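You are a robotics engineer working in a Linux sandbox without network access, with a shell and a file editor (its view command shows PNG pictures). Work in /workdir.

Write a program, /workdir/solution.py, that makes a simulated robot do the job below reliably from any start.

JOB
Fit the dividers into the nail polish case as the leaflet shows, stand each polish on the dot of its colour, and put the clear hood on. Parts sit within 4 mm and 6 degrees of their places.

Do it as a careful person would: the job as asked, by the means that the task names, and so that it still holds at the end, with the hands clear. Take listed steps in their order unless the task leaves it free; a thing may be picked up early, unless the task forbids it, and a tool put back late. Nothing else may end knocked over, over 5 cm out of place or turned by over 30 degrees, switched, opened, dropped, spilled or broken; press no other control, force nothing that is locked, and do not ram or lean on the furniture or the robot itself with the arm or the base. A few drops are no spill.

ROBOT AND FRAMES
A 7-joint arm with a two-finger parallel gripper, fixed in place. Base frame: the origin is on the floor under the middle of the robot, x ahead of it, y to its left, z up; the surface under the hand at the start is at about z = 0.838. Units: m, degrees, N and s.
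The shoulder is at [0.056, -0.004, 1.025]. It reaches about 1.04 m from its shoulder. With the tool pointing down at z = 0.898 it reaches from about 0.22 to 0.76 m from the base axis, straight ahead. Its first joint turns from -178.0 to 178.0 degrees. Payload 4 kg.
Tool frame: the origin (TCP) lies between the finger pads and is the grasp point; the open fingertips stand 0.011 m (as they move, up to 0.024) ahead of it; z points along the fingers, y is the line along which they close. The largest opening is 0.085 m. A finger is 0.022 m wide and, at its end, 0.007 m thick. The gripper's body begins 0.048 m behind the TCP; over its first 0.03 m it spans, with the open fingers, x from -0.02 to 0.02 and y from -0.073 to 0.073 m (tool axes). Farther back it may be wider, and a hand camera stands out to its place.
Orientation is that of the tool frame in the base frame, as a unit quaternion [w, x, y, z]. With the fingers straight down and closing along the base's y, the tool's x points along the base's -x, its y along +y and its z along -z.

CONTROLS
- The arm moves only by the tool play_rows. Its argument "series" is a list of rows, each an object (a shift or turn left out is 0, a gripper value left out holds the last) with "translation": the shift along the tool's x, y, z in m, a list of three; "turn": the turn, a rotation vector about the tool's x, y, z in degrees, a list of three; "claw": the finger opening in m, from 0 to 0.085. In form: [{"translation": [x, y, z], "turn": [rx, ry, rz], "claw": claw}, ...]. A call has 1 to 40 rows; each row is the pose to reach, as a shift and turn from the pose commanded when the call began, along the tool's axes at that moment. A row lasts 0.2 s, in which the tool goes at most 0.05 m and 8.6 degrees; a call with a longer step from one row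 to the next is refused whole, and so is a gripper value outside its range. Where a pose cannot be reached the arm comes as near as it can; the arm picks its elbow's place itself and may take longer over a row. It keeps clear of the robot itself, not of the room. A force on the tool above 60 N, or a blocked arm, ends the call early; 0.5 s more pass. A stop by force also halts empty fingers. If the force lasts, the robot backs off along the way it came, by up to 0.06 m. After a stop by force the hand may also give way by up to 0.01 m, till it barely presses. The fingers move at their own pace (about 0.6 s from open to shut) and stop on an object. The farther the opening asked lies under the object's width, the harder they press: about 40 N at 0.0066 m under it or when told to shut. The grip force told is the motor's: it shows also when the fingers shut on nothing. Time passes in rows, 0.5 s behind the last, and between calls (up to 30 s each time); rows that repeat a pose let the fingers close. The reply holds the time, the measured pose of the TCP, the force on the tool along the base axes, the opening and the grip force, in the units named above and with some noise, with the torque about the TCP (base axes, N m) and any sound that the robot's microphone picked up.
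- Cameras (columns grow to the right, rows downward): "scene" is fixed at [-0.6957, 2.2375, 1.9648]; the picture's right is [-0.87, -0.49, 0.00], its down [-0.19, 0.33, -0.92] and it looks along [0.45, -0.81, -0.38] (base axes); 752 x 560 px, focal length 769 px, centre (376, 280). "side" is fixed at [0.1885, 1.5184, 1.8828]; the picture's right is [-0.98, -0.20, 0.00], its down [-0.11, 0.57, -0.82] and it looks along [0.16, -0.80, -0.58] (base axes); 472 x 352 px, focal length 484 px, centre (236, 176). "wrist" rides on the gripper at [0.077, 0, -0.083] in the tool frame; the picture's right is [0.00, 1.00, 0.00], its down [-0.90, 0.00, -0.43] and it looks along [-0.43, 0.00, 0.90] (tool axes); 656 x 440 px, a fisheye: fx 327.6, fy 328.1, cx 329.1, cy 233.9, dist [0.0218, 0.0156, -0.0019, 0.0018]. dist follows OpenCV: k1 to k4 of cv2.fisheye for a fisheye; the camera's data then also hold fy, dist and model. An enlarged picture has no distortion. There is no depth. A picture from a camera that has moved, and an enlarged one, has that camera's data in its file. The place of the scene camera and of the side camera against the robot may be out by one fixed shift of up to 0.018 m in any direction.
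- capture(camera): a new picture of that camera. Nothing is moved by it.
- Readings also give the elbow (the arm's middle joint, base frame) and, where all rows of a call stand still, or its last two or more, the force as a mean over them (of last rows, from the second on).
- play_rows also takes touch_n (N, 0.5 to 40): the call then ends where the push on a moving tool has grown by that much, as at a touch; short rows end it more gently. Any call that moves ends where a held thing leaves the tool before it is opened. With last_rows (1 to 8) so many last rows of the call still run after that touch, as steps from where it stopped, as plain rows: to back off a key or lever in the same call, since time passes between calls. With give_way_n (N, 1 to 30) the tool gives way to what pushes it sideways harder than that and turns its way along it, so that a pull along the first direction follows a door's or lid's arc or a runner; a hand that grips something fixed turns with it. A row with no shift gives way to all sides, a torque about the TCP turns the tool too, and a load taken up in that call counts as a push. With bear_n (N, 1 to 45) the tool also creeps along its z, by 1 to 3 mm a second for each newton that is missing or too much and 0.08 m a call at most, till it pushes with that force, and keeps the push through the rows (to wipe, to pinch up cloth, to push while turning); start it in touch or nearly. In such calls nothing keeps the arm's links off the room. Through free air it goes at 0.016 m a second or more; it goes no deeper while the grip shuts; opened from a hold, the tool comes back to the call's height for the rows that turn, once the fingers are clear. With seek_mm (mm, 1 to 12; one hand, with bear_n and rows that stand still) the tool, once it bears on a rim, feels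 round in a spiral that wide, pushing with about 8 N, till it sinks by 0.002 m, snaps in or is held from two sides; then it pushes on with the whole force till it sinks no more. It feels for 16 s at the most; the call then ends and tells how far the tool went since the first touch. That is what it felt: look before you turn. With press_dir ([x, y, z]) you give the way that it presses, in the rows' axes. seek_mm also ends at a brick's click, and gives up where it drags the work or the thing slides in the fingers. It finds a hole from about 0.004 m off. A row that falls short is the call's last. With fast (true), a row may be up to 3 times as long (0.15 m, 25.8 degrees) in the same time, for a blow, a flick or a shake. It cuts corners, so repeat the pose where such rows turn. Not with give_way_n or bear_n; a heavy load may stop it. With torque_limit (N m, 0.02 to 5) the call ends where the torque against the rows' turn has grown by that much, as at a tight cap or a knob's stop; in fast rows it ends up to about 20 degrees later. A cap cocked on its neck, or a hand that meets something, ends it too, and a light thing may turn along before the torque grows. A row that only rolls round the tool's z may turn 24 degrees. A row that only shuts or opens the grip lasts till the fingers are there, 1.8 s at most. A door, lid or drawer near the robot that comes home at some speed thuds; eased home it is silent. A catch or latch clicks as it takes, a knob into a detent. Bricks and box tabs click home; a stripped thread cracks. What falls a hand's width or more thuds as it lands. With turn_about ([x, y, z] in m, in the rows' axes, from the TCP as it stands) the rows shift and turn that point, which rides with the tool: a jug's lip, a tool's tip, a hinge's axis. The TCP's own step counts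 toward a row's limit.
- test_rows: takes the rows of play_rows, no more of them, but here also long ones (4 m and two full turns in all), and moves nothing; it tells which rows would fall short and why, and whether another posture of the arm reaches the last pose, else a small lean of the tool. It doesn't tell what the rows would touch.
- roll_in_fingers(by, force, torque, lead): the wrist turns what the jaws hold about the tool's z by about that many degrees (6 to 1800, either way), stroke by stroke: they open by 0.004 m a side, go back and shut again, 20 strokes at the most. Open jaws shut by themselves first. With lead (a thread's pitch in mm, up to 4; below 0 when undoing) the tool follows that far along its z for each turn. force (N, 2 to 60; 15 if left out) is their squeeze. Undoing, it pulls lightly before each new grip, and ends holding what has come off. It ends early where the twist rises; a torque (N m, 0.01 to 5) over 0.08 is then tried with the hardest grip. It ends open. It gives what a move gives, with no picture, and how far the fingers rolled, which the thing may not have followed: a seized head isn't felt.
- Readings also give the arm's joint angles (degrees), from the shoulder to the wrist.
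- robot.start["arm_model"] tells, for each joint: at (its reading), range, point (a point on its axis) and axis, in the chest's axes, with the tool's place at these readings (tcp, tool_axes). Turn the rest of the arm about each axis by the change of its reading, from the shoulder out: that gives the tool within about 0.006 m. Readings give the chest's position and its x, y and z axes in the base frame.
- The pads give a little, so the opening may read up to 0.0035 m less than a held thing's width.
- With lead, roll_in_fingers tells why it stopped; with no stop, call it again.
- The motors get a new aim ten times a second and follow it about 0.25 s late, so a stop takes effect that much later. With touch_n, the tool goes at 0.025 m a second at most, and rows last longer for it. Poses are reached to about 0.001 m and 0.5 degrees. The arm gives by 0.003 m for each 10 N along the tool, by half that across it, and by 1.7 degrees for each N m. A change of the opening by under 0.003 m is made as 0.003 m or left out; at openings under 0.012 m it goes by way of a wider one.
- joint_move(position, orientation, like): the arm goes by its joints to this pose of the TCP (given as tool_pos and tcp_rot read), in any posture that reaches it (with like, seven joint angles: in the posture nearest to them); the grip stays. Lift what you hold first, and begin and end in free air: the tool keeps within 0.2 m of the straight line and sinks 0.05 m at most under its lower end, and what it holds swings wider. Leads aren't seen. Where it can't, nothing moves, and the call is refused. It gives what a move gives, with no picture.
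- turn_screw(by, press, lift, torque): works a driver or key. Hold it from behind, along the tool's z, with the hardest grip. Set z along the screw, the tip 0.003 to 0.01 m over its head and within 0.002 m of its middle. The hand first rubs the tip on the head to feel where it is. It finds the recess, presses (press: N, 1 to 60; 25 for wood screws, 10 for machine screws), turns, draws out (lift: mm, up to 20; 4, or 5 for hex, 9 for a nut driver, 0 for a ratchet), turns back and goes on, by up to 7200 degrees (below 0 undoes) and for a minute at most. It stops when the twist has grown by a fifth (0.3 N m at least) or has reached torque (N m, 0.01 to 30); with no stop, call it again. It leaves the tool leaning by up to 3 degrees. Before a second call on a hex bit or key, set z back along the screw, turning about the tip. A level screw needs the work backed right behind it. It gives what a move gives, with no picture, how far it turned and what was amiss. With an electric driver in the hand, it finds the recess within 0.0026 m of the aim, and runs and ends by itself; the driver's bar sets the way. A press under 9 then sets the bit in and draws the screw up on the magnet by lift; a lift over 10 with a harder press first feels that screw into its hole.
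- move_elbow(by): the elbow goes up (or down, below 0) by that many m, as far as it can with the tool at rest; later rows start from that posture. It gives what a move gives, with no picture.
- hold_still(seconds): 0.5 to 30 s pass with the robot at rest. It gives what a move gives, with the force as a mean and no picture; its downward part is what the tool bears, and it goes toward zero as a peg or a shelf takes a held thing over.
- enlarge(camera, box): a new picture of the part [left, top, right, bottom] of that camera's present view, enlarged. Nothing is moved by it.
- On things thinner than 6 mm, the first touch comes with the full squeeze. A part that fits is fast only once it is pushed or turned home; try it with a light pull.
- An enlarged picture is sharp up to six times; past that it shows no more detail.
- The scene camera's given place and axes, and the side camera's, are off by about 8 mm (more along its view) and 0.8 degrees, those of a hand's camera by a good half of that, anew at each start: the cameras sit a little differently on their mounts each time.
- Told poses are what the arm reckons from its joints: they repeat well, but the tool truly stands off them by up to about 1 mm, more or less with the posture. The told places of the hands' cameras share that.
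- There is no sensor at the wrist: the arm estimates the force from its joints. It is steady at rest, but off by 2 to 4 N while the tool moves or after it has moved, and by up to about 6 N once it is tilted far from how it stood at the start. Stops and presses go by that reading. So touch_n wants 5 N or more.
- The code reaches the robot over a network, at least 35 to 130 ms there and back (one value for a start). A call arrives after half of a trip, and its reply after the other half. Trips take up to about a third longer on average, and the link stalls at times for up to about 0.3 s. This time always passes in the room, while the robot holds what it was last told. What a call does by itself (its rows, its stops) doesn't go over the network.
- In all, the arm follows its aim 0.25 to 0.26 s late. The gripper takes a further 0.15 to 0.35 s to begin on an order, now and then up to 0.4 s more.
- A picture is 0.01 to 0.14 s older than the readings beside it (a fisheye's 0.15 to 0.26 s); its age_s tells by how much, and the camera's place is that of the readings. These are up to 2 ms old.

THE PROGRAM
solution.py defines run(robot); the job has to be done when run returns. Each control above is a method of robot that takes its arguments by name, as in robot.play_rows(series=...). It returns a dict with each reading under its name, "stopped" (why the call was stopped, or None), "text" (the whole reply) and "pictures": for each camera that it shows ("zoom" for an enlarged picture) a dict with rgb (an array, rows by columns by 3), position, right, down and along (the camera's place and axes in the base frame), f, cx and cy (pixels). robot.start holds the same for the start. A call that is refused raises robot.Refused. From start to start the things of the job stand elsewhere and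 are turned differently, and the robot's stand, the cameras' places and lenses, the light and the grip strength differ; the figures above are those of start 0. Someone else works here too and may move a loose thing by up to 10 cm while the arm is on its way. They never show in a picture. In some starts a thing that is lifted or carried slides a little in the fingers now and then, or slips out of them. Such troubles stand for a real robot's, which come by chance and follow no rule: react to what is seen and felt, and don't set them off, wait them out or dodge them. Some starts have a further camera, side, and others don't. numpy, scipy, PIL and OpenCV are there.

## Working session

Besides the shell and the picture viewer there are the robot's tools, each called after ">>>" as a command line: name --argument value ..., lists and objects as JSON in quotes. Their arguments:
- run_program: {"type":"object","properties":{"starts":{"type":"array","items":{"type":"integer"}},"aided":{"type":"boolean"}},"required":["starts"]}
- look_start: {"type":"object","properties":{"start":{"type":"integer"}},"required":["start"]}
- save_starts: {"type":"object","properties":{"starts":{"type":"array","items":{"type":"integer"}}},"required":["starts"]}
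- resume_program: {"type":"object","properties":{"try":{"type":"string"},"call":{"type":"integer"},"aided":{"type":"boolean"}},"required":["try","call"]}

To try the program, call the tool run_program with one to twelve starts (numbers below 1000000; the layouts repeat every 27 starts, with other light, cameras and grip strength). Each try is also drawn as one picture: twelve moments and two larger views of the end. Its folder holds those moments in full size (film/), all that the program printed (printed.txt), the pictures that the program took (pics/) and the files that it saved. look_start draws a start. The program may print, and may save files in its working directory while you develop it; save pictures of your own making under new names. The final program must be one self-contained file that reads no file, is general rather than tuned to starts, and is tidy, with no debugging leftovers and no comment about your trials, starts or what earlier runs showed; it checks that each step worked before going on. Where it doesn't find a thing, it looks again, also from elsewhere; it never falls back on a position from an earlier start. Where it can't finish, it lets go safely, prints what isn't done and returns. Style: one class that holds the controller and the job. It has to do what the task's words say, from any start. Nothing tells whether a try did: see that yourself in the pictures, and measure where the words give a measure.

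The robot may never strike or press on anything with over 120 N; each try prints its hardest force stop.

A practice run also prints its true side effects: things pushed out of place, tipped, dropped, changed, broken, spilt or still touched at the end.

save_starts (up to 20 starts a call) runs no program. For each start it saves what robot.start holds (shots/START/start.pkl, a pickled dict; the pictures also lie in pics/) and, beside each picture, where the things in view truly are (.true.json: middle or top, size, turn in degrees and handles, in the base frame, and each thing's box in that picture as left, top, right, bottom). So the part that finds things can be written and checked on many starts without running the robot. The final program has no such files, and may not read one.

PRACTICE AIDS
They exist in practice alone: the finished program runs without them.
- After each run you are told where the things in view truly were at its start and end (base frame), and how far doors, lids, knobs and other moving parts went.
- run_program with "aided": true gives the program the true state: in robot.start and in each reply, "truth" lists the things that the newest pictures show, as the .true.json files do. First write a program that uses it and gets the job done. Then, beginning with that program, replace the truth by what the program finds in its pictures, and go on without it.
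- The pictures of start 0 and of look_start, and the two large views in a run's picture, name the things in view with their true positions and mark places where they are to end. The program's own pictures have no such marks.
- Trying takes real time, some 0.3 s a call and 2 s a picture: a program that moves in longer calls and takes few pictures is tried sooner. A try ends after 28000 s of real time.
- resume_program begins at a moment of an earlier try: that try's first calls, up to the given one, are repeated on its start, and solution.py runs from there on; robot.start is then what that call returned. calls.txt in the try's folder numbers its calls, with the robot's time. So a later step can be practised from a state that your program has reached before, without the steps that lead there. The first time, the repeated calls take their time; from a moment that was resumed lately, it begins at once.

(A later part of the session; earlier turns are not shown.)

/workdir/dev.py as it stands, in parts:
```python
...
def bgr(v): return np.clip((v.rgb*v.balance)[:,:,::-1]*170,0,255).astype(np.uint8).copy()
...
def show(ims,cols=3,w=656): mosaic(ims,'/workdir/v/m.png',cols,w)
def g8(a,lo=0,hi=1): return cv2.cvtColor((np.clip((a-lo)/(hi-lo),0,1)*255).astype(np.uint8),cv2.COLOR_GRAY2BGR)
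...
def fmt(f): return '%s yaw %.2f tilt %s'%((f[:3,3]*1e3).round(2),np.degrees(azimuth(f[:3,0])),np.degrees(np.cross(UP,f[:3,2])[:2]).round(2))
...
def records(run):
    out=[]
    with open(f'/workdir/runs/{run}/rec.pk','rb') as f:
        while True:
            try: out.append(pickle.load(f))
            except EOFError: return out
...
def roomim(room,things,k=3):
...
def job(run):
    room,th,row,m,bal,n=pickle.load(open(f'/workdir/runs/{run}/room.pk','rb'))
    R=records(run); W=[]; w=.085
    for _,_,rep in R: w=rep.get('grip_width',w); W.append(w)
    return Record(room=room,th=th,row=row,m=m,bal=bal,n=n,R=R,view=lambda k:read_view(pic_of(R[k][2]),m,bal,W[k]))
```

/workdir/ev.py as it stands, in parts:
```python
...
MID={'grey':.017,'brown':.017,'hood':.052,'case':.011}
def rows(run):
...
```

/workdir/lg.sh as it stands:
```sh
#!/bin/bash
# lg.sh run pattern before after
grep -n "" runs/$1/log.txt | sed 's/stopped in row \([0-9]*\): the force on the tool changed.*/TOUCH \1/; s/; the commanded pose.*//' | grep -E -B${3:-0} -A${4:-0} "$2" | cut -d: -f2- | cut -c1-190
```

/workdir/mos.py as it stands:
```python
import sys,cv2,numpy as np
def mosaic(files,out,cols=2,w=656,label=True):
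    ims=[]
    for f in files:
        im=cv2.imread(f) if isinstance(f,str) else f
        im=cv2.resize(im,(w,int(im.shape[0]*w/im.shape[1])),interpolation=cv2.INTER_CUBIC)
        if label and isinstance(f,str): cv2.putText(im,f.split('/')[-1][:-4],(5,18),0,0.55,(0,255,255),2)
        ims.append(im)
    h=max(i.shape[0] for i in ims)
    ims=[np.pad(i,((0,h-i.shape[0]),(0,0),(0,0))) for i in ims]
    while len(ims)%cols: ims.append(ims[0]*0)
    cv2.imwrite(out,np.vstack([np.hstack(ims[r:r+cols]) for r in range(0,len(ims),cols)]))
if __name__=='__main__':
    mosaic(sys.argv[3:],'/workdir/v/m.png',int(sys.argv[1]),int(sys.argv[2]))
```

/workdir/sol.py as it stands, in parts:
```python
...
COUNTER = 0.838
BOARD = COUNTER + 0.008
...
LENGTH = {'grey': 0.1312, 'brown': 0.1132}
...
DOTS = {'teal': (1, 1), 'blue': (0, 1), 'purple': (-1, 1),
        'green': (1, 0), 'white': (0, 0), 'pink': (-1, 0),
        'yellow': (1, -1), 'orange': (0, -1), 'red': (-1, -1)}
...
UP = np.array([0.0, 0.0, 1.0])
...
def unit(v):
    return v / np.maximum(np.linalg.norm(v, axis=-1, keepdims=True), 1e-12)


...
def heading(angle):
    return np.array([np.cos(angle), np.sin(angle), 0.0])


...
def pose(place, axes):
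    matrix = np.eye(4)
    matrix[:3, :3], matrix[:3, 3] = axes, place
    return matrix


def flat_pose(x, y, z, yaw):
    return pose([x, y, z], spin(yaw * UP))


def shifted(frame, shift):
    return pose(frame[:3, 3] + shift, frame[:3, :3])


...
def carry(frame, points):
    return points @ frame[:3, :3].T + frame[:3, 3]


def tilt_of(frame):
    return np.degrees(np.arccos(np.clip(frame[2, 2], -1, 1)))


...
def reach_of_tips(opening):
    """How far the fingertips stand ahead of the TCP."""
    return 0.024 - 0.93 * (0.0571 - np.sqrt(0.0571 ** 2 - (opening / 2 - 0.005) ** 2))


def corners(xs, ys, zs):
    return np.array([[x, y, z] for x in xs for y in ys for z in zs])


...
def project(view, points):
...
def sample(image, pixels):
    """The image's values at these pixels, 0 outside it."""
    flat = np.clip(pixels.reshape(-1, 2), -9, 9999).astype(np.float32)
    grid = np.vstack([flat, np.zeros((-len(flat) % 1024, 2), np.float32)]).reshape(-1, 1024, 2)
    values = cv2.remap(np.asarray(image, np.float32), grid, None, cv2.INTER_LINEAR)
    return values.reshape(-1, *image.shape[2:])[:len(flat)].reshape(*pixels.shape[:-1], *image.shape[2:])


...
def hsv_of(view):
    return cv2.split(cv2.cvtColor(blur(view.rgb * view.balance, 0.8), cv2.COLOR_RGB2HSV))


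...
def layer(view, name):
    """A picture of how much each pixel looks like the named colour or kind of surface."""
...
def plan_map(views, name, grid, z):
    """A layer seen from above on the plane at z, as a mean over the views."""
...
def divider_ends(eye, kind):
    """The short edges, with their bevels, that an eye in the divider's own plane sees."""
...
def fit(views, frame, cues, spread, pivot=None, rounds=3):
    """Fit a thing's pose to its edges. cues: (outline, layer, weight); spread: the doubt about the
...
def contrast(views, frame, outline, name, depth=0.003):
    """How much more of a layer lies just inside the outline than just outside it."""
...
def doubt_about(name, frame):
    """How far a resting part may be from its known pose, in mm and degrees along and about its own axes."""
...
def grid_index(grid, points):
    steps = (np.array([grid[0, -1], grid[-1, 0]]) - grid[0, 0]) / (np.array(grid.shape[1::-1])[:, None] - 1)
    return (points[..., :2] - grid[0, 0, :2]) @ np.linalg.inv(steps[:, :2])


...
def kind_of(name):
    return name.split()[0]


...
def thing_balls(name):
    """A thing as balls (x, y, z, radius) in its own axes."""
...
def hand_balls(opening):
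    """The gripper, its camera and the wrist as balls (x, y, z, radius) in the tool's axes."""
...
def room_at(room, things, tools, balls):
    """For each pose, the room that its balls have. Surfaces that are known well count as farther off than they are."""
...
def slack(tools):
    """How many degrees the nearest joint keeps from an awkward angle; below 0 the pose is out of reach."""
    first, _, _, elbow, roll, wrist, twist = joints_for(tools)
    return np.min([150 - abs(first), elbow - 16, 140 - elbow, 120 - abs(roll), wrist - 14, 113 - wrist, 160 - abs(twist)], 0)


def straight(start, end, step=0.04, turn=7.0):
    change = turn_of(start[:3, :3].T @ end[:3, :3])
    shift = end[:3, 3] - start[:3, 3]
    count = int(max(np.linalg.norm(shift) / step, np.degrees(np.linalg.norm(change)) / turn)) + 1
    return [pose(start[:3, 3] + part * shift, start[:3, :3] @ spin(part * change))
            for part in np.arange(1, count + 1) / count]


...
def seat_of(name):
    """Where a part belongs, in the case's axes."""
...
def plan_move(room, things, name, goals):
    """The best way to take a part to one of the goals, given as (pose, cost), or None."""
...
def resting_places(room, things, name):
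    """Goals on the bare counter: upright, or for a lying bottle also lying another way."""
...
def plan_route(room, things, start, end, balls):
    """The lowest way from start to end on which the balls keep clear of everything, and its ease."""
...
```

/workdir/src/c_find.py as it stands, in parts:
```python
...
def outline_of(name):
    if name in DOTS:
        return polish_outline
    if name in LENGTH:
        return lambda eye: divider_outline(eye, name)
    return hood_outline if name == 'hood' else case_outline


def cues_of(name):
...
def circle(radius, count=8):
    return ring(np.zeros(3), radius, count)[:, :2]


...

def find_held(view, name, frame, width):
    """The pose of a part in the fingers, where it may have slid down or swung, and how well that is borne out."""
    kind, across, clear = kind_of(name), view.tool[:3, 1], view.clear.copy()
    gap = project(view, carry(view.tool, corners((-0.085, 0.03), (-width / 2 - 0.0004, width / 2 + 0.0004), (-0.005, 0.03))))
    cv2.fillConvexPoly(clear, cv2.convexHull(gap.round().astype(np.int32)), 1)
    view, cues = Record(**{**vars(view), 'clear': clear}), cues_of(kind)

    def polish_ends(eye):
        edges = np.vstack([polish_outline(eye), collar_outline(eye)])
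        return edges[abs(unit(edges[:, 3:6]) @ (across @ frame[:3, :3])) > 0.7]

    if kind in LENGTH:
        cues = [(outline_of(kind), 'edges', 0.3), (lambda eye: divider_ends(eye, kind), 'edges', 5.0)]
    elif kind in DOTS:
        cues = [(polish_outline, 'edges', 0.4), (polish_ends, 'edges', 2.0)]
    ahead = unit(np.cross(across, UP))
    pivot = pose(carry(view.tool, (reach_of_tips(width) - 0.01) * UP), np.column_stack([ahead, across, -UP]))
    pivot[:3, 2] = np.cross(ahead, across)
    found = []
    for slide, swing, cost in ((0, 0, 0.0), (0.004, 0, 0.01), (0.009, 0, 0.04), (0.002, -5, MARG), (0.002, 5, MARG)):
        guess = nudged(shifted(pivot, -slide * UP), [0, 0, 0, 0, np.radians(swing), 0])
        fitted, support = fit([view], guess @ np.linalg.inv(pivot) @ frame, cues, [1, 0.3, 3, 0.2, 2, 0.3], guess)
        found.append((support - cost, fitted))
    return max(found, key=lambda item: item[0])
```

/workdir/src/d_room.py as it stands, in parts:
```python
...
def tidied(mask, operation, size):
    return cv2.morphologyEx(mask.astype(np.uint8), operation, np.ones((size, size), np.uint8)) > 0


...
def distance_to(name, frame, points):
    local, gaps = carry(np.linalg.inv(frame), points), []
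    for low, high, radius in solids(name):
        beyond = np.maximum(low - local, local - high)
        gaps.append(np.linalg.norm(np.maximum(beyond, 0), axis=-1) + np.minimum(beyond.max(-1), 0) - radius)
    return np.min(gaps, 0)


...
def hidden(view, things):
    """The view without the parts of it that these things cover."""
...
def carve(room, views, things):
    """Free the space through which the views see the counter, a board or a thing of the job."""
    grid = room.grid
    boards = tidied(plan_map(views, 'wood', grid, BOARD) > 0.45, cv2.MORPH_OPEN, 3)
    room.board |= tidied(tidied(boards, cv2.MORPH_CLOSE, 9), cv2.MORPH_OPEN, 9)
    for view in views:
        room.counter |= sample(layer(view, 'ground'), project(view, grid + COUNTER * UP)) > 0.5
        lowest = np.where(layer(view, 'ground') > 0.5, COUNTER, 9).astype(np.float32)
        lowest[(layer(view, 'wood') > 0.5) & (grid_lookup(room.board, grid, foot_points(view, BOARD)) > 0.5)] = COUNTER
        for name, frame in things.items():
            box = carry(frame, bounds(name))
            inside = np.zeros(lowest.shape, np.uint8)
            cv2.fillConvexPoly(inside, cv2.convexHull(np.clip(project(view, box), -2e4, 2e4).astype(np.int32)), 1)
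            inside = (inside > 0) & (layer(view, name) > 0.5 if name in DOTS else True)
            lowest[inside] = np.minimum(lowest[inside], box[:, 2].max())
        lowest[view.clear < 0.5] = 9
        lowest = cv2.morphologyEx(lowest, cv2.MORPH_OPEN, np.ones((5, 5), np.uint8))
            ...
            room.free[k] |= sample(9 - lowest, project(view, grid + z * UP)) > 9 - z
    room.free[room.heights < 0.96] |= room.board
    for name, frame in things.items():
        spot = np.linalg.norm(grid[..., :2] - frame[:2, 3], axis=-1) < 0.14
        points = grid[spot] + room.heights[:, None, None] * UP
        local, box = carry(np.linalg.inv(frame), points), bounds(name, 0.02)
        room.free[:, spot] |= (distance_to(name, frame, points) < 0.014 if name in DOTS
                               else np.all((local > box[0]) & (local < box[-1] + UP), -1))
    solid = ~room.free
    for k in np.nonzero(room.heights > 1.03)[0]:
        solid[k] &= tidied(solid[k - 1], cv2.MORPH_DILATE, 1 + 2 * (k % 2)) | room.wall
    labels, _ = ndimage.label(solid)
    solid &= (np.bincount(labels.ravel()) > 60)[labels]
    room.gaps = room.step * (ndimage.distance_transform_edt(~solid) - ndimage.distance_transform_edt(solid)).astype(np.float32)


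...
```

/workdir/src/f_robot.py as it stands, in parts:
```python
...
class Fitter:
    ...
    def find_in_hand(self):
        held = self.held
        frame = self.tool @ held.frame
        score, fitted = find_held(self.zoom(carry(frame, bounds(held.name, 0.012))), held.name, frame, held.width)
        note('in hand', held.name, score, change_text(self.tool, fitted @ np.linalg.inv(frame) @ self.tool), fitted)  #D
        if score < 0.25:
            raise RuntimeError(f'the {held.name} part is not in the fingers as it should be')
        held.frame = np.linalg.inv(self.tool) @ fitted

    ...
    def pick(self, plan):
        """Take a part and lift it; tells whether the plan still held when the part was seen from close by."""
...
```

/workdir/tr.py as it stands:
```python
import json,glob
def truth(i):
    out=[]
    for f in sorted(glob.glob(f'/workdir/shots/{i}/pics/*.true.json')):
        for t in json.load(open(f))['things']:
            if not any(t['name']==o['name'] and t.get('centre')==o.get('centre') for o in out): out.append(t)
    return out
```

```bash
cd /workdir && python3 - <<'EOF'
s=open('src/c_find.py').read()
a=s.index('def find_held')
s=s[:a]+'''def find_held(view, name, frame, width):
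    """The pose of a part in the fingers, where it may have slid down or swung, and how well that is borne out."""
    kind, across, clear = kind_of(name), view.tool[:3, 1], view.clear.copy()
    gap = project(view, carry(view.tool, corners((-0.085, 0.03), (-width / 2 - 0.0004, width / 2 + 0.0004), (-0.005, 0.03))))
    cv2.fillConvexPoly(clear, cv2.convexHull(gap.round().astype(np.int32)), 1)
    view, cues = Record(**{**vars(view), 'clear': clear}), cues_of(kind)
    if kind in LENGTH:
        cues = [(outline_of(kind), 'edges', 0.3), (lambda eye: divider_ends(eye, kind), 'edges', 5.0)]
    elif kind in DOTS:
        cues = [(polish_outline, 'edges', 1.0), (collar_outline, 'edges', 1.0)]
    ahead = unit(np.cross(across, UP))
    pivot = pose(carry(view.tool, (reach_of_tips(width) - 0.01) * UP), np.column_stack([ahead, across, np.cross(ahead, across)]))
    return fit([view], frame, cues, [0.8, 0.3, 4, 0.2, 1.5, 0.3], pivot)
'''
open('src/c_find.py','w').write(s)
s=open('src/f_robot.py').read()
s=s.replace("score, fitted = find_held(","fitted, score = find_held(")
open('src/f_robot.py','w').write(s)
EOF
python3 - <<'EOF'
from dev import *
J=job('016_start29')
th=dict(J.th); 
for n in ('grey 1','grey 2','brown 1'): th[n]=th['case']@seat_of(n)
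p=plan_move(J.room,th,'hood',resting_places(J.room,th,'hood'))
print(fmt(p.goal),p.ease)
start=shifted(th['hood']@p.pick@p.grasp.tool,.09*UP); end=shifted(p.goal@p.put@p.grasp.tool,.09*UP)
hf=np.linalg.inv(p.grasp.tool); del th['hood']
c=thing_balls('hood'); balls=np.vstack([hand_balls(.024),np.column_stack([carry(hf,c[:,:3]),c[:,3]])])
print(room_at(J.room,th,np.array([start,end]),balls),room_at(J.room,th,np.array([start,end]),hand_balls(.024)),slack(np.array([start,end])))
e,path=plan_route(J.room,th,start,end,balls); print(e)
D=np.array([t for a,b in zip([start]+path,path) for t in straight(a,b,.012,3)])
print((room_at(J.room,th,D,balls)*1e3).round(), slack(D).round(), D[::4,:3,3].round(3))
im=roomim(J.room,{**J.th,'hood ':p.goal} if 0 else J.th,5).copy()
for t in D: 
    x,y=grid_index(J.room.grid,t[:3,3])*5; cv2.circle(im,(int(x),im.shape[0]-int(y)),2,(0,0,255),-1)
cv2.imwrite('v/m.png',im)
EOF
```

```text
[567.18  33.79 838.  ] yaw 130.39 tilt [0. 0.] 1.9915924209944744
[0.02605964 0.04861062] [0.04181929 0.09136302] [11.94955453 47.2651218 ]
-0.005102936524365775
[26. 26. 14.  0.  1.  4.  2.  7.  2.  9.  1.  8. -0.  6.  1.  1. 13. 25. 37. 49. 49. 49.] [12. 12. 17. 22. 26. 30. 33. 34. 36. 37. 39. 40. 41. 42. 43. 44. 45. 46. 47. 47. 47. 47.] [[0.73  0.169 1.044]
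 [0.705 0.143 1.043]
 [0.671 0.11  1.041]
 [0.634 0.08  1.04 ]
 [0.595 0.052 1.038]
 [0.565 0.033 1.036]]
```

View /workdir/v/m.png

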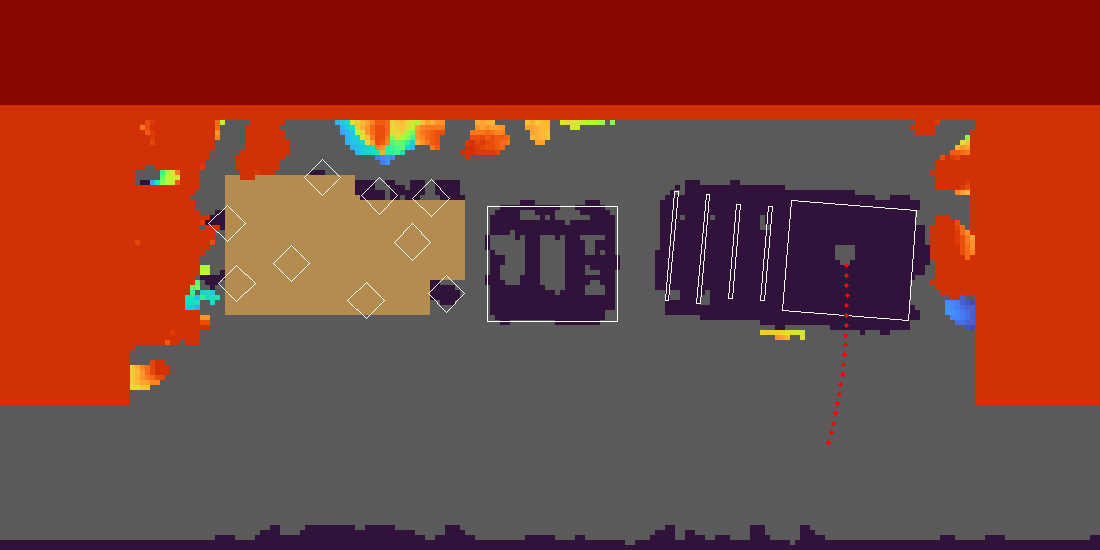

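```bash
cd /workdir && python3 - <<'EOF'
from dev import *
ims=[]
for run in ('016_start29','016_start34','016_start28'):
    J=job(run); ks=[k for k in range(20,J.n) if J.R[k][0]=='capture'][-14:]
    v=J.view(ks[5]); im=bgr(v); ims+=[im,g8(layer(v,'wood'))]
    h,s,val=hsv_of(v); 
    P=carry(J.th['brown 1'],np.array([[x,y,0] for x in(-.03,0,.03) for y in(-.019,.019)]))
    px=project(v,P); print(run,sample(h,px).round(),sample(s,px).round(2),sample(val,px).round(2),1/J.bal)
show(ims,2,656)
EOF
```

```text
016_start29 [38. 38. 40. 39. 38. 38.] [0.28 0.33 0.26 0.3  0.36 0.38] [0.87 0.84 0.88 0.87 0.83 0.83] [209.00002 192.      174.     ]
016_start34 [195.  24. 176.  29. 164. 224.] [0.01 0.74 0.02 0.67 0.02 0.07] [1.16 0.34 1.16 0.24 1.18 0.89] [188. 173. 159.]
016_start28 [132.  27. 166.  89. 169. 126.] [0.01 0.77 0.03 0.14 0.01 0.58] [1.25 0.33 1.23 0.23 1.22 0.78] [152. 152. 148.]
```

View /workdir/v/m.png

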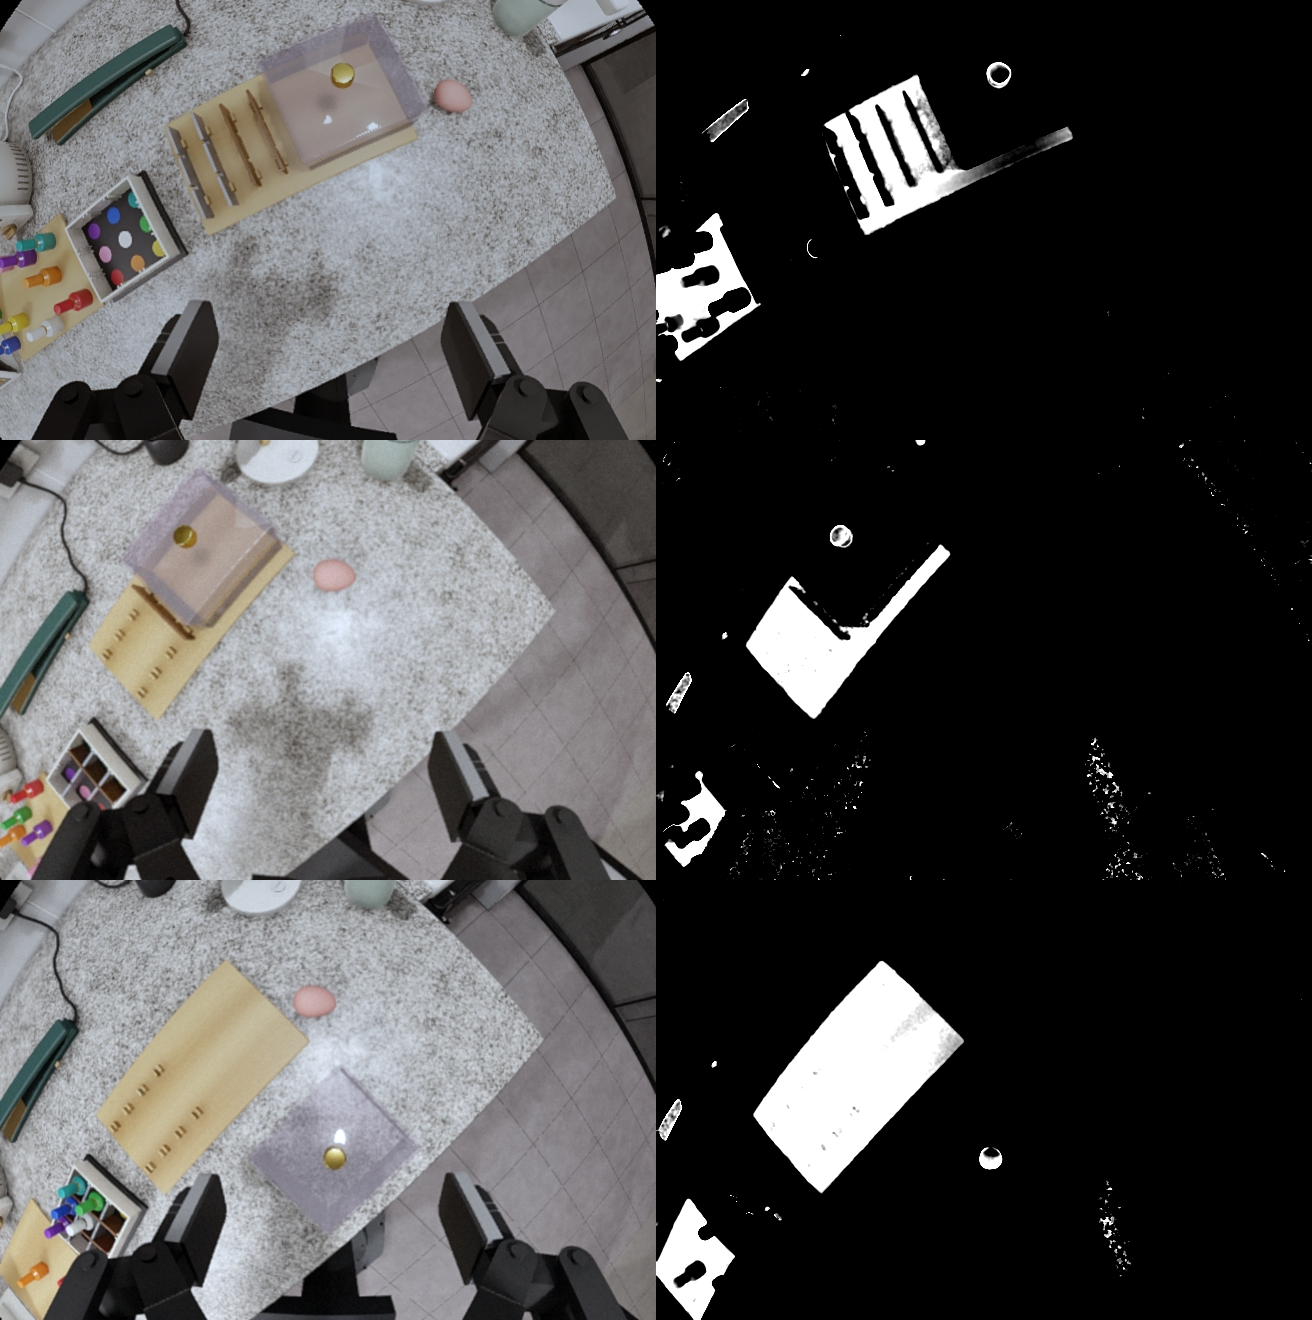

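```bash
cd /workdir && python3 - <<'EOF'
from dev import *
R=records('016_start30')
for k in (0,1,2,6): print(k,R[k][0],str(R[k][1])[:420],R[k][2]['text'][:600],'\n')
for run in sorted(glob.glob('runs/01[0-6]_start*')):
    try: R=records(run[5:])
    except Exception as e: continue
    if len(R)>3 and R[2][0]=='play_rows': print(run[5:],np.round(R[1][2]['joint angles']).astype(int),np.round(R[2][2]['joint angles'][6]),len(R[2][1]['series']),round(R[2][2]['t']-R[1][2]['t'],1),R[2][2]['stopped'])
EOF
```

```text
0 start {} t: 0.0
tool_pos: [0.1357, 0.3508, 1.1549]
tcp_rot: [0.0, 0.0, 1.0, -0.001]
contact_force: [0.0, 0.0, 0.0]
torque: [0.0, 0.0, 0.0]
grip_width: 0.0852
grip_force: 0.0
joint angles: [78.6, 6.2, 1.1, 79.9, -0.1, 94.0, 102.5]
elbow: [0.0742, 0.0439, 1.443]
chest position: [-0.0002, -0.0001, 1.0247]
chest axes: [[1.0, 0.0004, 0.0], [-0.0004, 1.0, 0.0], [0.0, 0.0, 1.0]] 

1 play_rows {'series': [{'translation': [0.0, -5.019994980010045e-05, -0.025099949800050148], 'turn': [6.6592921290638345e-18, 0.0, 0.0], 'claw': 0.085}, {'translation': [0.0, -5.019994980010045e-05, -0.025099949800050148], 'turn': [6.6592921290638345e-18, 0.0, 0.0], 'claw': 0.085}]} t: 1.4
tool_pos: [0.1358, 0.3507, 1.18]
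tcp_rot: [0.0, 0.0, 1.0, -0.001]
contact_force: [0.2, -0.6, -0.3]
torque: [0.1, 0.01, -0.1]
grip_width: 0.0852
grip_force: 0.2
joint angles: [73.4, 6.8, -4.9, 74.7, 0.6, 98.6, 101.8]
elbow: [0.079, 0.0449, 1.4431]
joints allow a turn about the tool's z of: [20.0, -70.0]
chest position: [-0.0002, -0.0001, 1.0247]
chest axes: [[1.0, 0.0, 0.0], [0.0, 1.0, 0.0], [0.0, 0.0, 1.0]] 

2 play_rows {'series': [{'translation': [0.0, -5.551115123125783e-17, -2.220446049250313e-16], 'turn': [-4.578345976468917e-18, 1.603385188534784e-19, 6.786666666666665]}, {'translation': [0.0, -5.551115123125783e-17, -2.220446049250313e-16], 'turn': [1.951245119875255e-18, 1.1705326532578122e-18, 13.573333333333334]}, {'translation': [0.0, -5.551115123125783e-17, -2.220446049250313e-16], 'turn': [7.106876172136933e-18, 1.243894 t: 2.6
tool_pos: [0.1358, 0.3506, 1.18]
tcp_rot: [0.0, 0.103, 0.995, -0.001]
contact_force: [0.0, -1.5, -1.1]
torque: [0.18, 0.06, -0.09]
grip_width: 0.0852
grip_force: 0.1
joint angles: [73.7, 6.8, -4.6, 74.7, 0.6, 98.7, 90.1]
elbow: [0.0789, 0.0459, 1.4429]
joints allow a turn about the tool's z of: [20.0, -80.0]
chest position: [-0.0002, -0.0001, 1.0247]
chest axes: [[1.0, 0.0, 0.0], [0.0, 1.0, 0.0], [0.0, 0.0, 1.0]]
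stops so far: 1
stopped in row 4: the arm was blocked (arm near the robot's body); the commanded pose is now the measured one 

6 play_rows {'series': [{'translation': [6.938893903907228e-18, 5.551115123125783e-17, 0.0], 'turn': [3.923001576569728e-20, -3.594082435428279e-18, 6.930769230769229]}, {'translation': [6.938893903907228e-18, 5.551115123125783e-17, 0.0], 'turn': [-6.942562750233929e-19, -3.2633574648331947e-18, 13.861538461538457]}, {'translation': [6.938893903907228e-18, 5.551115123125783e-17, 0.0], 'turn': [1.2328925530539088e-18, -2.91843424 t: 5.5
tool_pos: [0.136, 0.3506, 1.18]
tcp_rot: [0.001, 0.186, 0.983, -0.001]
contact_force: [-1.0, -1.3, -0.3]
torque: [0.26, -0.12, -0.09]
grip_width: 0.0852
grip_force: 0.0
joint angles: [73.9, 6.8, -4.4, 74.7, 0.6, 98.7, 80.5]
elbow: [0.0789, 0.0459, 1.4429]
joints allow a turn about the tool's z of: [20.0, -90.0]
chest position: [-0.0002, -0.0001, 1.0247]
chest axes: [[1.0, 0.0, 0.0], [0.0, 1.0, 0.0], [0.0, 0.0, 1.0]]
stops so far: 2
stopped in row 3: the arm was blocked (arm near the robot's body); the commanded pose is now the measured one 

011_start10 [115 -26  71  83  25 105 141] 30.0 22 4.9 None
011_start12 [  40   29   93   70  -31  109 -138] -18.0 21 4.8 None
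011_start24 [119 -23  73  83  23 104 138] 28.0 21 4.7 None
011_start26 [124 -30  84  74  31 107 148] 23.0 23 5.2 None
011_start6 [ 71  12 -33  71   6  99  77] 0.0 13 3.1 None
012_start11 [ 65   7 -14  75   2  98 101] -0.0 16 3.7 None
012_start13 [   3   13   31   68   -7  100 -153] -5.0 22 5.0 None
012_start14 [119 -19  76  83  19 102 140] 23.0 22 5.1 None
012_start15 [ 60   4   1  78   0  98 121] 0.0 19 4.3 None
012_start16 [ 10  18 -29  62   9 102 144] 6.0 22 5.0 None
012_start17 [ 60   4   3  78   0  98 122] 0.0 19 4.3 None
012_start18 [121 -18  77  82  17 101 140] 20.0 21 4.8 None
012_start19 [ 60   4   0  77   0  98 120] 0.0 19 4.4 None
012_start20 [ 67   5  -1  76   0  98 112] 0.0 18 4.2 None
012_start21 [ 83  13 -30  69   6 100  68] 0.0 11 2.9 None
012_start26 [124 -30  84  74  31 107 148] 23.0 23 5.2 None
012_start4 [ 66   5   2  77   0  98 116] 0.0 18 4.2 None
013_start10 [115 -26  71  83  25 105 141] 30.0 22 4.9 None
013_start15 [ 60   4   1  78   0  98 121] 0.0 19 4.3 None
013_start22 [ -41   15   24   66   -6  101 -116] -4.0 18 4.1 None
013_start23 [-19  21 -47  62  15 102 157] 16.0 22 5.0 None
013_start24 [119 -23  73  83  23 104 138] 28.0 21 4.7 None
013_start25 [116 -28  69  83  27 106 138] 33.0 21 4.8 None
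013_start3 [ 68   6  -5  76   1  98 107] 0.0 17 4.0 None
013_start5 [ -23   14   17   66   -4  100 -140] -4.0 22 5.0 None
013_start6 [ 71  12 -34  71   6  99  77] 1.0 13 3.1 None
013_start8 [  -3    1   33   81   -1   98 -144] -0.0 22 5.0 None
014_start0 [ -46    3    2   79    0   98 -133] -0.0 20 4.5 None
014_start22 [ -41   15   24   66   -6  101 -116] -4.0 18 4.1 None
016_start22 [ -41   15   24   66   -6  101 -116] -4.0 18 4.1 None
016_start28 [ 89  16   6  63  -2 101  96] 4.0 15 3.6 None
016_start29 [ 60   5  -2  77   0  98 117] 0.0 18 4.2 None
016_start30 [ 73   7  -5  75   1  99 102] 90.0 16 1.2 stopped in row 4: the arm was blocked (arm near the robot's body); the commanded pose is now the measured one
016_start32 [  2  17 -41  66  12 101 140] 7.0 21 4.8 None
016_start34 [120 -20  75  83  20 102 138] 24.0 21 4.8 None
```

View /workdir/runs/016_start30/film.png

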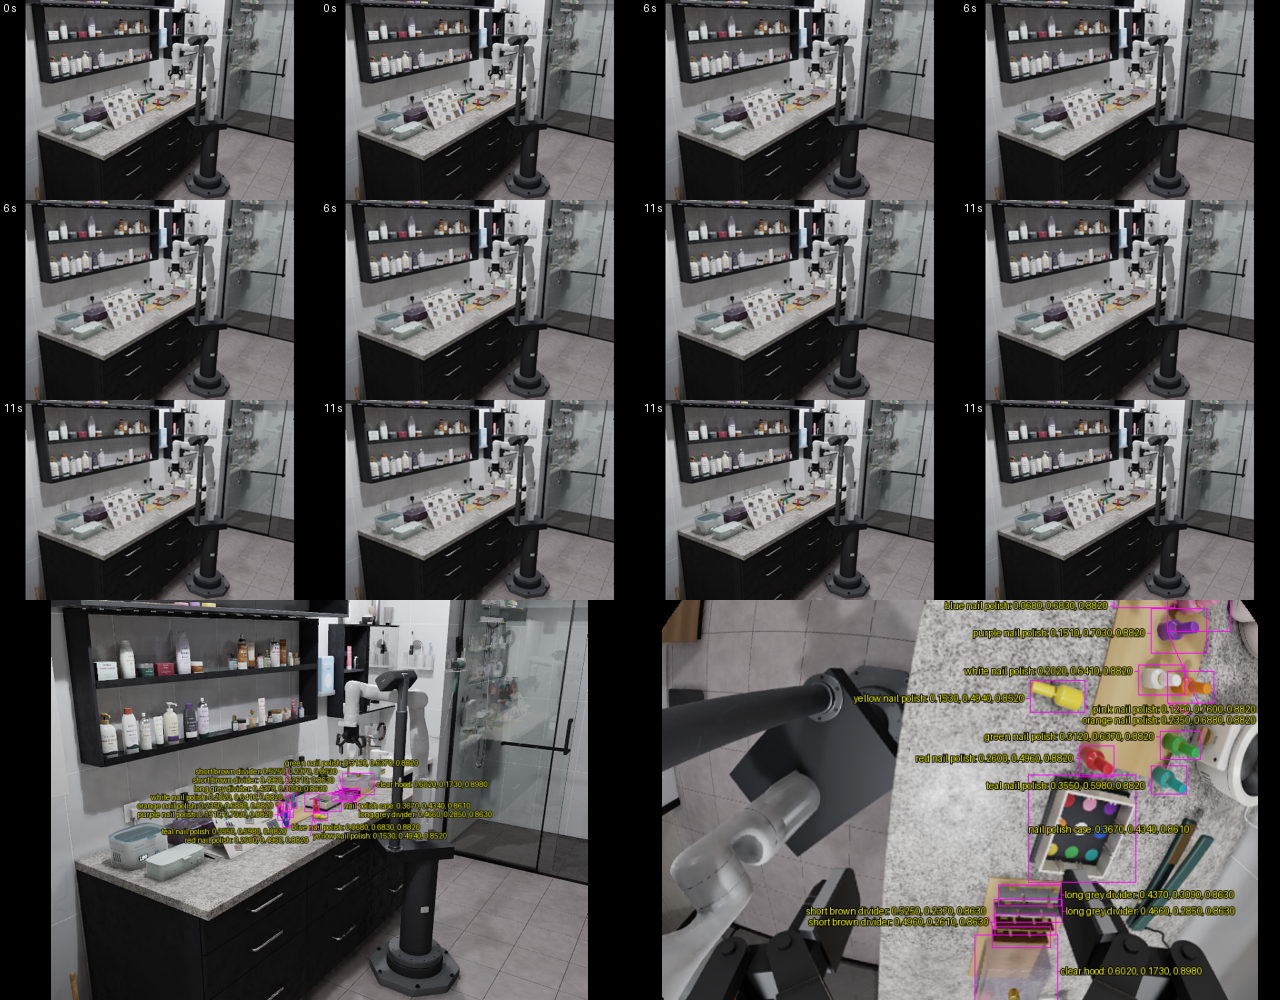

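```bash
cd /workdir && ls runs/016_start30/pics | head; python3 - <<'EOF'
from dev import *
import json
ims=[]
for f in ('runs/016_start30/pics/000_scene','start0/pics/000_scene','start0/pics/000_side','runs/016_start30/pics/000_wrist'):
    if not os.path.exists(f+'.png'): print('no',f); continue
    im=cv2.imread(f+'.png'); d=json.load(open(f+'.json'))
    v=Record(place=np.array(d['position']),axes=np.column_stack([d['right'],d['down'],d['along']]),fx=d['f'],fy=d.get('fy',d['f']),cx=d['cx'],cy=d['cy'],dist=np.array(d['dist']) if 'dist' in d else None)
    k=2; im=cv2.resize(im,None,fx=k,fy=k,interpolation=cv2.INTER_CUBIC)
    for x in (-.1,0,.1):
        for y,c in ((.1,(0,255,255)),(.2,(0,255,0)),(.3,(255,0,255))):
            for z in (.74,1.5):
                p=project(v,np.array([[x,y,z]]))[0]*k; cv2.circle(im,tuple(p.astype(int)),2+int(x*10+1),c,-1)
    c=(project(v,np.array([[0,.15,1.15]]))[0]*k).astype(int) if 'wrist' not in f else np.array([330,400])
    ims.append(cv2.copyMakeBorder(im,400,400,400,400,0)[c[1]+20:c[1]+780,c[0]+100:c[0]+700])
show(ims,4,480)
EOF
```

```text
000_scene.json
000_scene.png
000_side.json
000_side.png
000_wrist.json
000_wrist.png
003_wrist.json
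003_wrist.png
008_wrist.json
008_wrist.png
```

View /workdir/v/m.png

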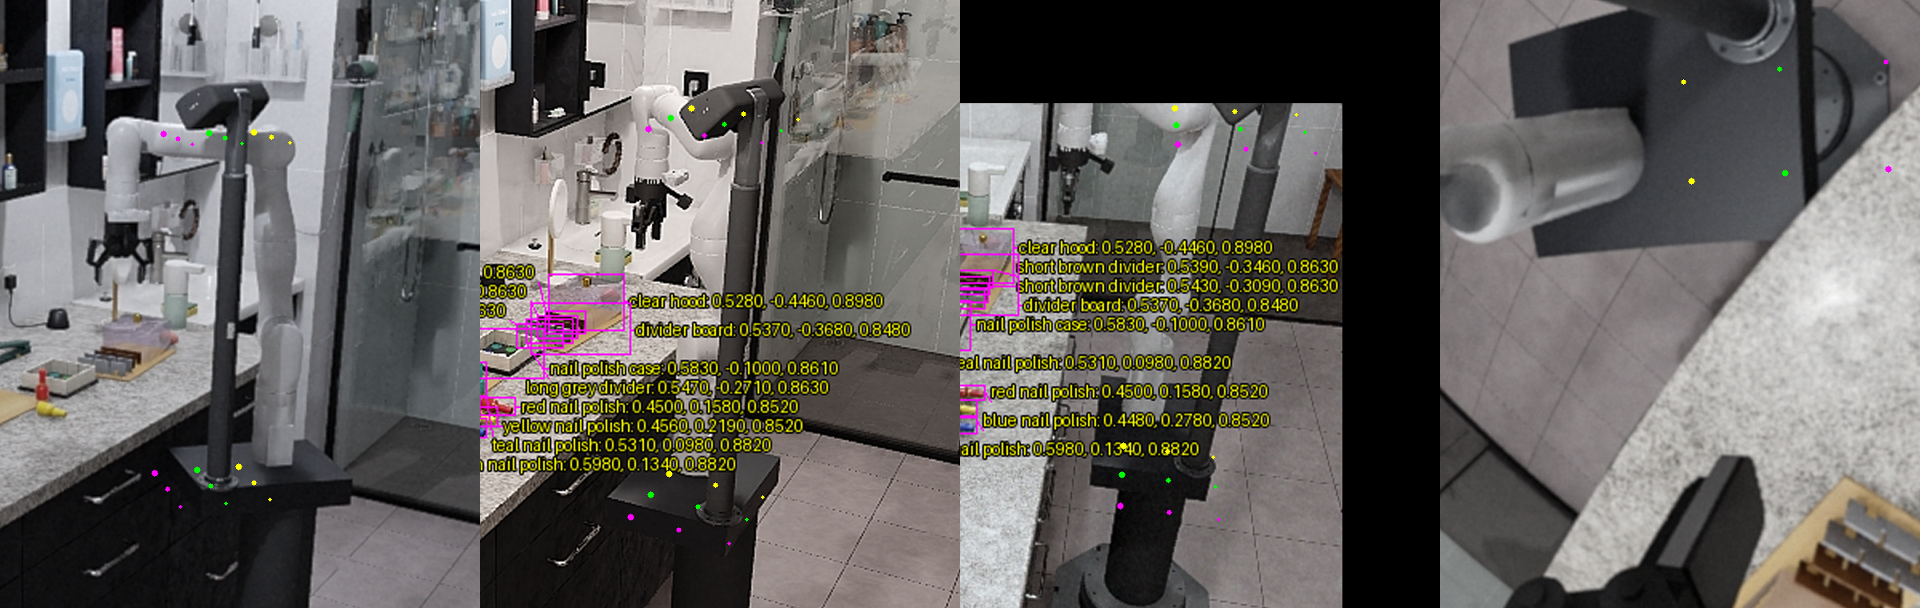

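```bash
cd /workdir && python3 - <<'EOF'
s=open('src/d_room.py').read()
s=s.replace("""    boards = tidied(plan_map(views, 'wood', grid, BOARD) > 0.45, cv2.MORPH_OPEN, 3)
    room.board |= tidied(tidied(boards, cv2.MORPH_CLOSE, 9), cv2.MORPH_OPEN, 9)
""","""    boards = plan_map(views, 'wood', grid, BOARD) > 0.35
    for name, frame in things.items():
        if abs(frame[2, 3] - BOARD) < 0.002 and tilt_of(frame) < 5:
            boards |= distance_to(name, frame, grid + (BOARD + 0.015) * UP) < 0.008
    room.board |= tidied(tidied(tidied(boards, cv2.MORPH_OPEN, 2), cv2.MORPH_CLOSE, 9), cv2.MORPH_OPEN, 9)
""")
s=s.replace("lowest[(layer(view, 'wood') > 0.5) &","lowest[(layer(view, 'wood') > 0.25) &")
s=s.replace("""    solid = ~room.free
    for k in""","""    solid = np.array([tidied(~free, cv2.MORPH_OPEN, 3 if z > COUNTER + 0.04 else 1) for z, free in zip(room.heights, room.free)])
    for k in""")
open('src/d_room.py','w').write(s)
EOF
sed -i 's/cv2.MORPH_OPEN, 2), cv2.MORPH_CLOSE, 9)/cv2.MORPH_OPEN, 3), cv2.MORPH_CLOSE, 9)/' src/d_room.py
cat > t26.py <<'EOF'
from ev import *
rng=np.random.default_rng(0); out={}
for s in (22,28,32,34):
    run='016_start%d'%s; J=job(run); seated=[]
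    for r in rows(run):
        if r.what=='in hand' or J.R[r.n][0]!='enlarge': continue
        if r.kind=='case' and rng.random()<.7: continue
        if r.t['tilt']>5: continue
        v=J.view(r.n); f=flat_pose(*(np.array(r.t['centre'])-MID.get(r.kind,.036)*UP),np.radians(r.t['yaw']))
        k=r.kind if r.kind not in DOTS else 'white' if r.kind=='white' else 'bottle'
        if r.kind=='case':
            ins={t['name'].split()[0]:flat_pose(*(np.array(t['centre'])-.036*UP),0) for t in J.R[r.n][2]['truth'] if t['name'].endswith('polish') and t['centre'][2]>.884}
        for d in (0,.005,.01,.02,.04,.08):
            g=shifted(f,d*heading(rng.random()*7))
            if r.kind=='case':
                ff,sp=fit([hidden(v,ins)],g,cues_of('case'),[1.5,1.5,.01,.01,.01,1]); c=0
            else:
                ff,sp=fit([v],g,cues_of(r.kind),doubt_about(r.name,g)); c=contrast([v],ff,outline_of(r.kind),'tint' if r.kind=='hood' else r.kind)
            e=np.linalg.norm(ff[:2,3]-f[:2,3])
            out.setdefault((k,'ok' if e<.0025 else 'near' if e<.006 else 'wrong'),[]).append((sp,c,d))
for k in sorted(out):
    A=np.array(out[k]); print(k,len(A),'support',np.percentile(A[:,0],[0,5,50,95,100]).round(2),'contrast',np.percentile(A[:,1],[0,5,50,95,100]).round(2),'d',np.percentile(A[:,2],[0,50,100]))
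EOF
python3 t26.py
```

```text
('bottle', 'near') 24 support [0.   0.   0.   0.44 0.53] contrast [0.   0.   0.   0.51 0.54] d [0.005 0.005 0.01 ]
('bottle', 'ok') 145 support [0.   0.   0.64 0.76 0.88] contrast [0.   0.   0.5  0.63 0.68] d [0.   0.   0.01]
('bottle', 'wrong') 305 support [0.   0.   0.14 0.37 0.54] contrast [-0.16 -0.07  0.    0.37  0.63] d [0.005 0.04  0.08 ]
('brown', 'near') 22 support [0.   0.03 0.79 0.9  0.9 ] contrast [-0.45 -0.37  0.36  0.71  0.72] d [0.005 0.005 0.01 ]
('brown', 'ok') 24 support [0.   0.11 0.87 0.92 0.92] contrast [0.   0.06 0.55 0.7  0.76] d [0.    0.    0.005]
('brown', 'wrong') 86 support [0.   0.   0.5  0.84 0.9 ] contrast [-0.47 -0.39  0.    0.5   0.63] d [0.01 0.04 0.08]
('case', 'near') 29 support [0.35 0.35 0.48 0.69 0.81] contrast [0. 0. 0. 0. 0.] d [0.005 0.005 0.005]
('case', 'ok') 66 support [0.44 0.5  0.74 0.93 0.96] contrast [0. 0. 0. 0. 0.] d [0.    0.    0.005]
('case', 'wrong') 199 support [0.1  0.14 0.27 0.48 0.69] contrast [0. 0. 0. 0. 0.] d [0.005 0.02  0.08 ]
('grey', 'near') 21 support [0.62 0.64 0.81 0.88 0.89] contrast [-0.33 -0.25  0.3   0.52  0.57] d [0.005 0.005 0.01 ]
('grey', 'ok') 27 support [0.67 0.77 0.84 0.95 0.95] contrast [-0.1  -0.03  0.22  0.43  0.46] d [0.    0.    0.005]
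('grey', 'wrong') 84 support [0.12 0.17 0.48 0.85 0.86] contrast [-0.32 -0.21  0.    0.38  0.42] d [0.01 0.04 0.08]
('hood', 'near') 9 support [0.   0.   0.55 0.66 0.66] contrast [0.   0.   0.13 0.24 0.26] d [0.005 0.01  0.01 ]
('hood', 'ok') 49 support [0.   0.23 0.77 0.85 0.86] contrast [0.   0.05 0.18 0.28 0.29] d [0.    0.005 0.01 ]
('hood', 'wrong') 68 support [0.   0.   0.14 0.39 0.51] contrast [-0.06 -0.03  0.02  0.12  0.14] d [0.01 0.04 0.08]
('white', 'near') 3 support [0.   0.   0.   0.18 0.2 ] contrast [0.   0.   0.   0.26 0.29] d [0.005 0.005 0.01 ]
('white', 'ok') 22 support [0.   0.01 0.56 0.68 0.68] contrast [0.   0.01 0.41 0.53 0.53] d [0.     0.0025 0.01  ]
('white', 'wrong') 41 support [0.   0.   0.12 0.3  0.33] contrast [-0.1  -0.05  0.    0.16  0.32] d [0.01 0.04 0.08]
```

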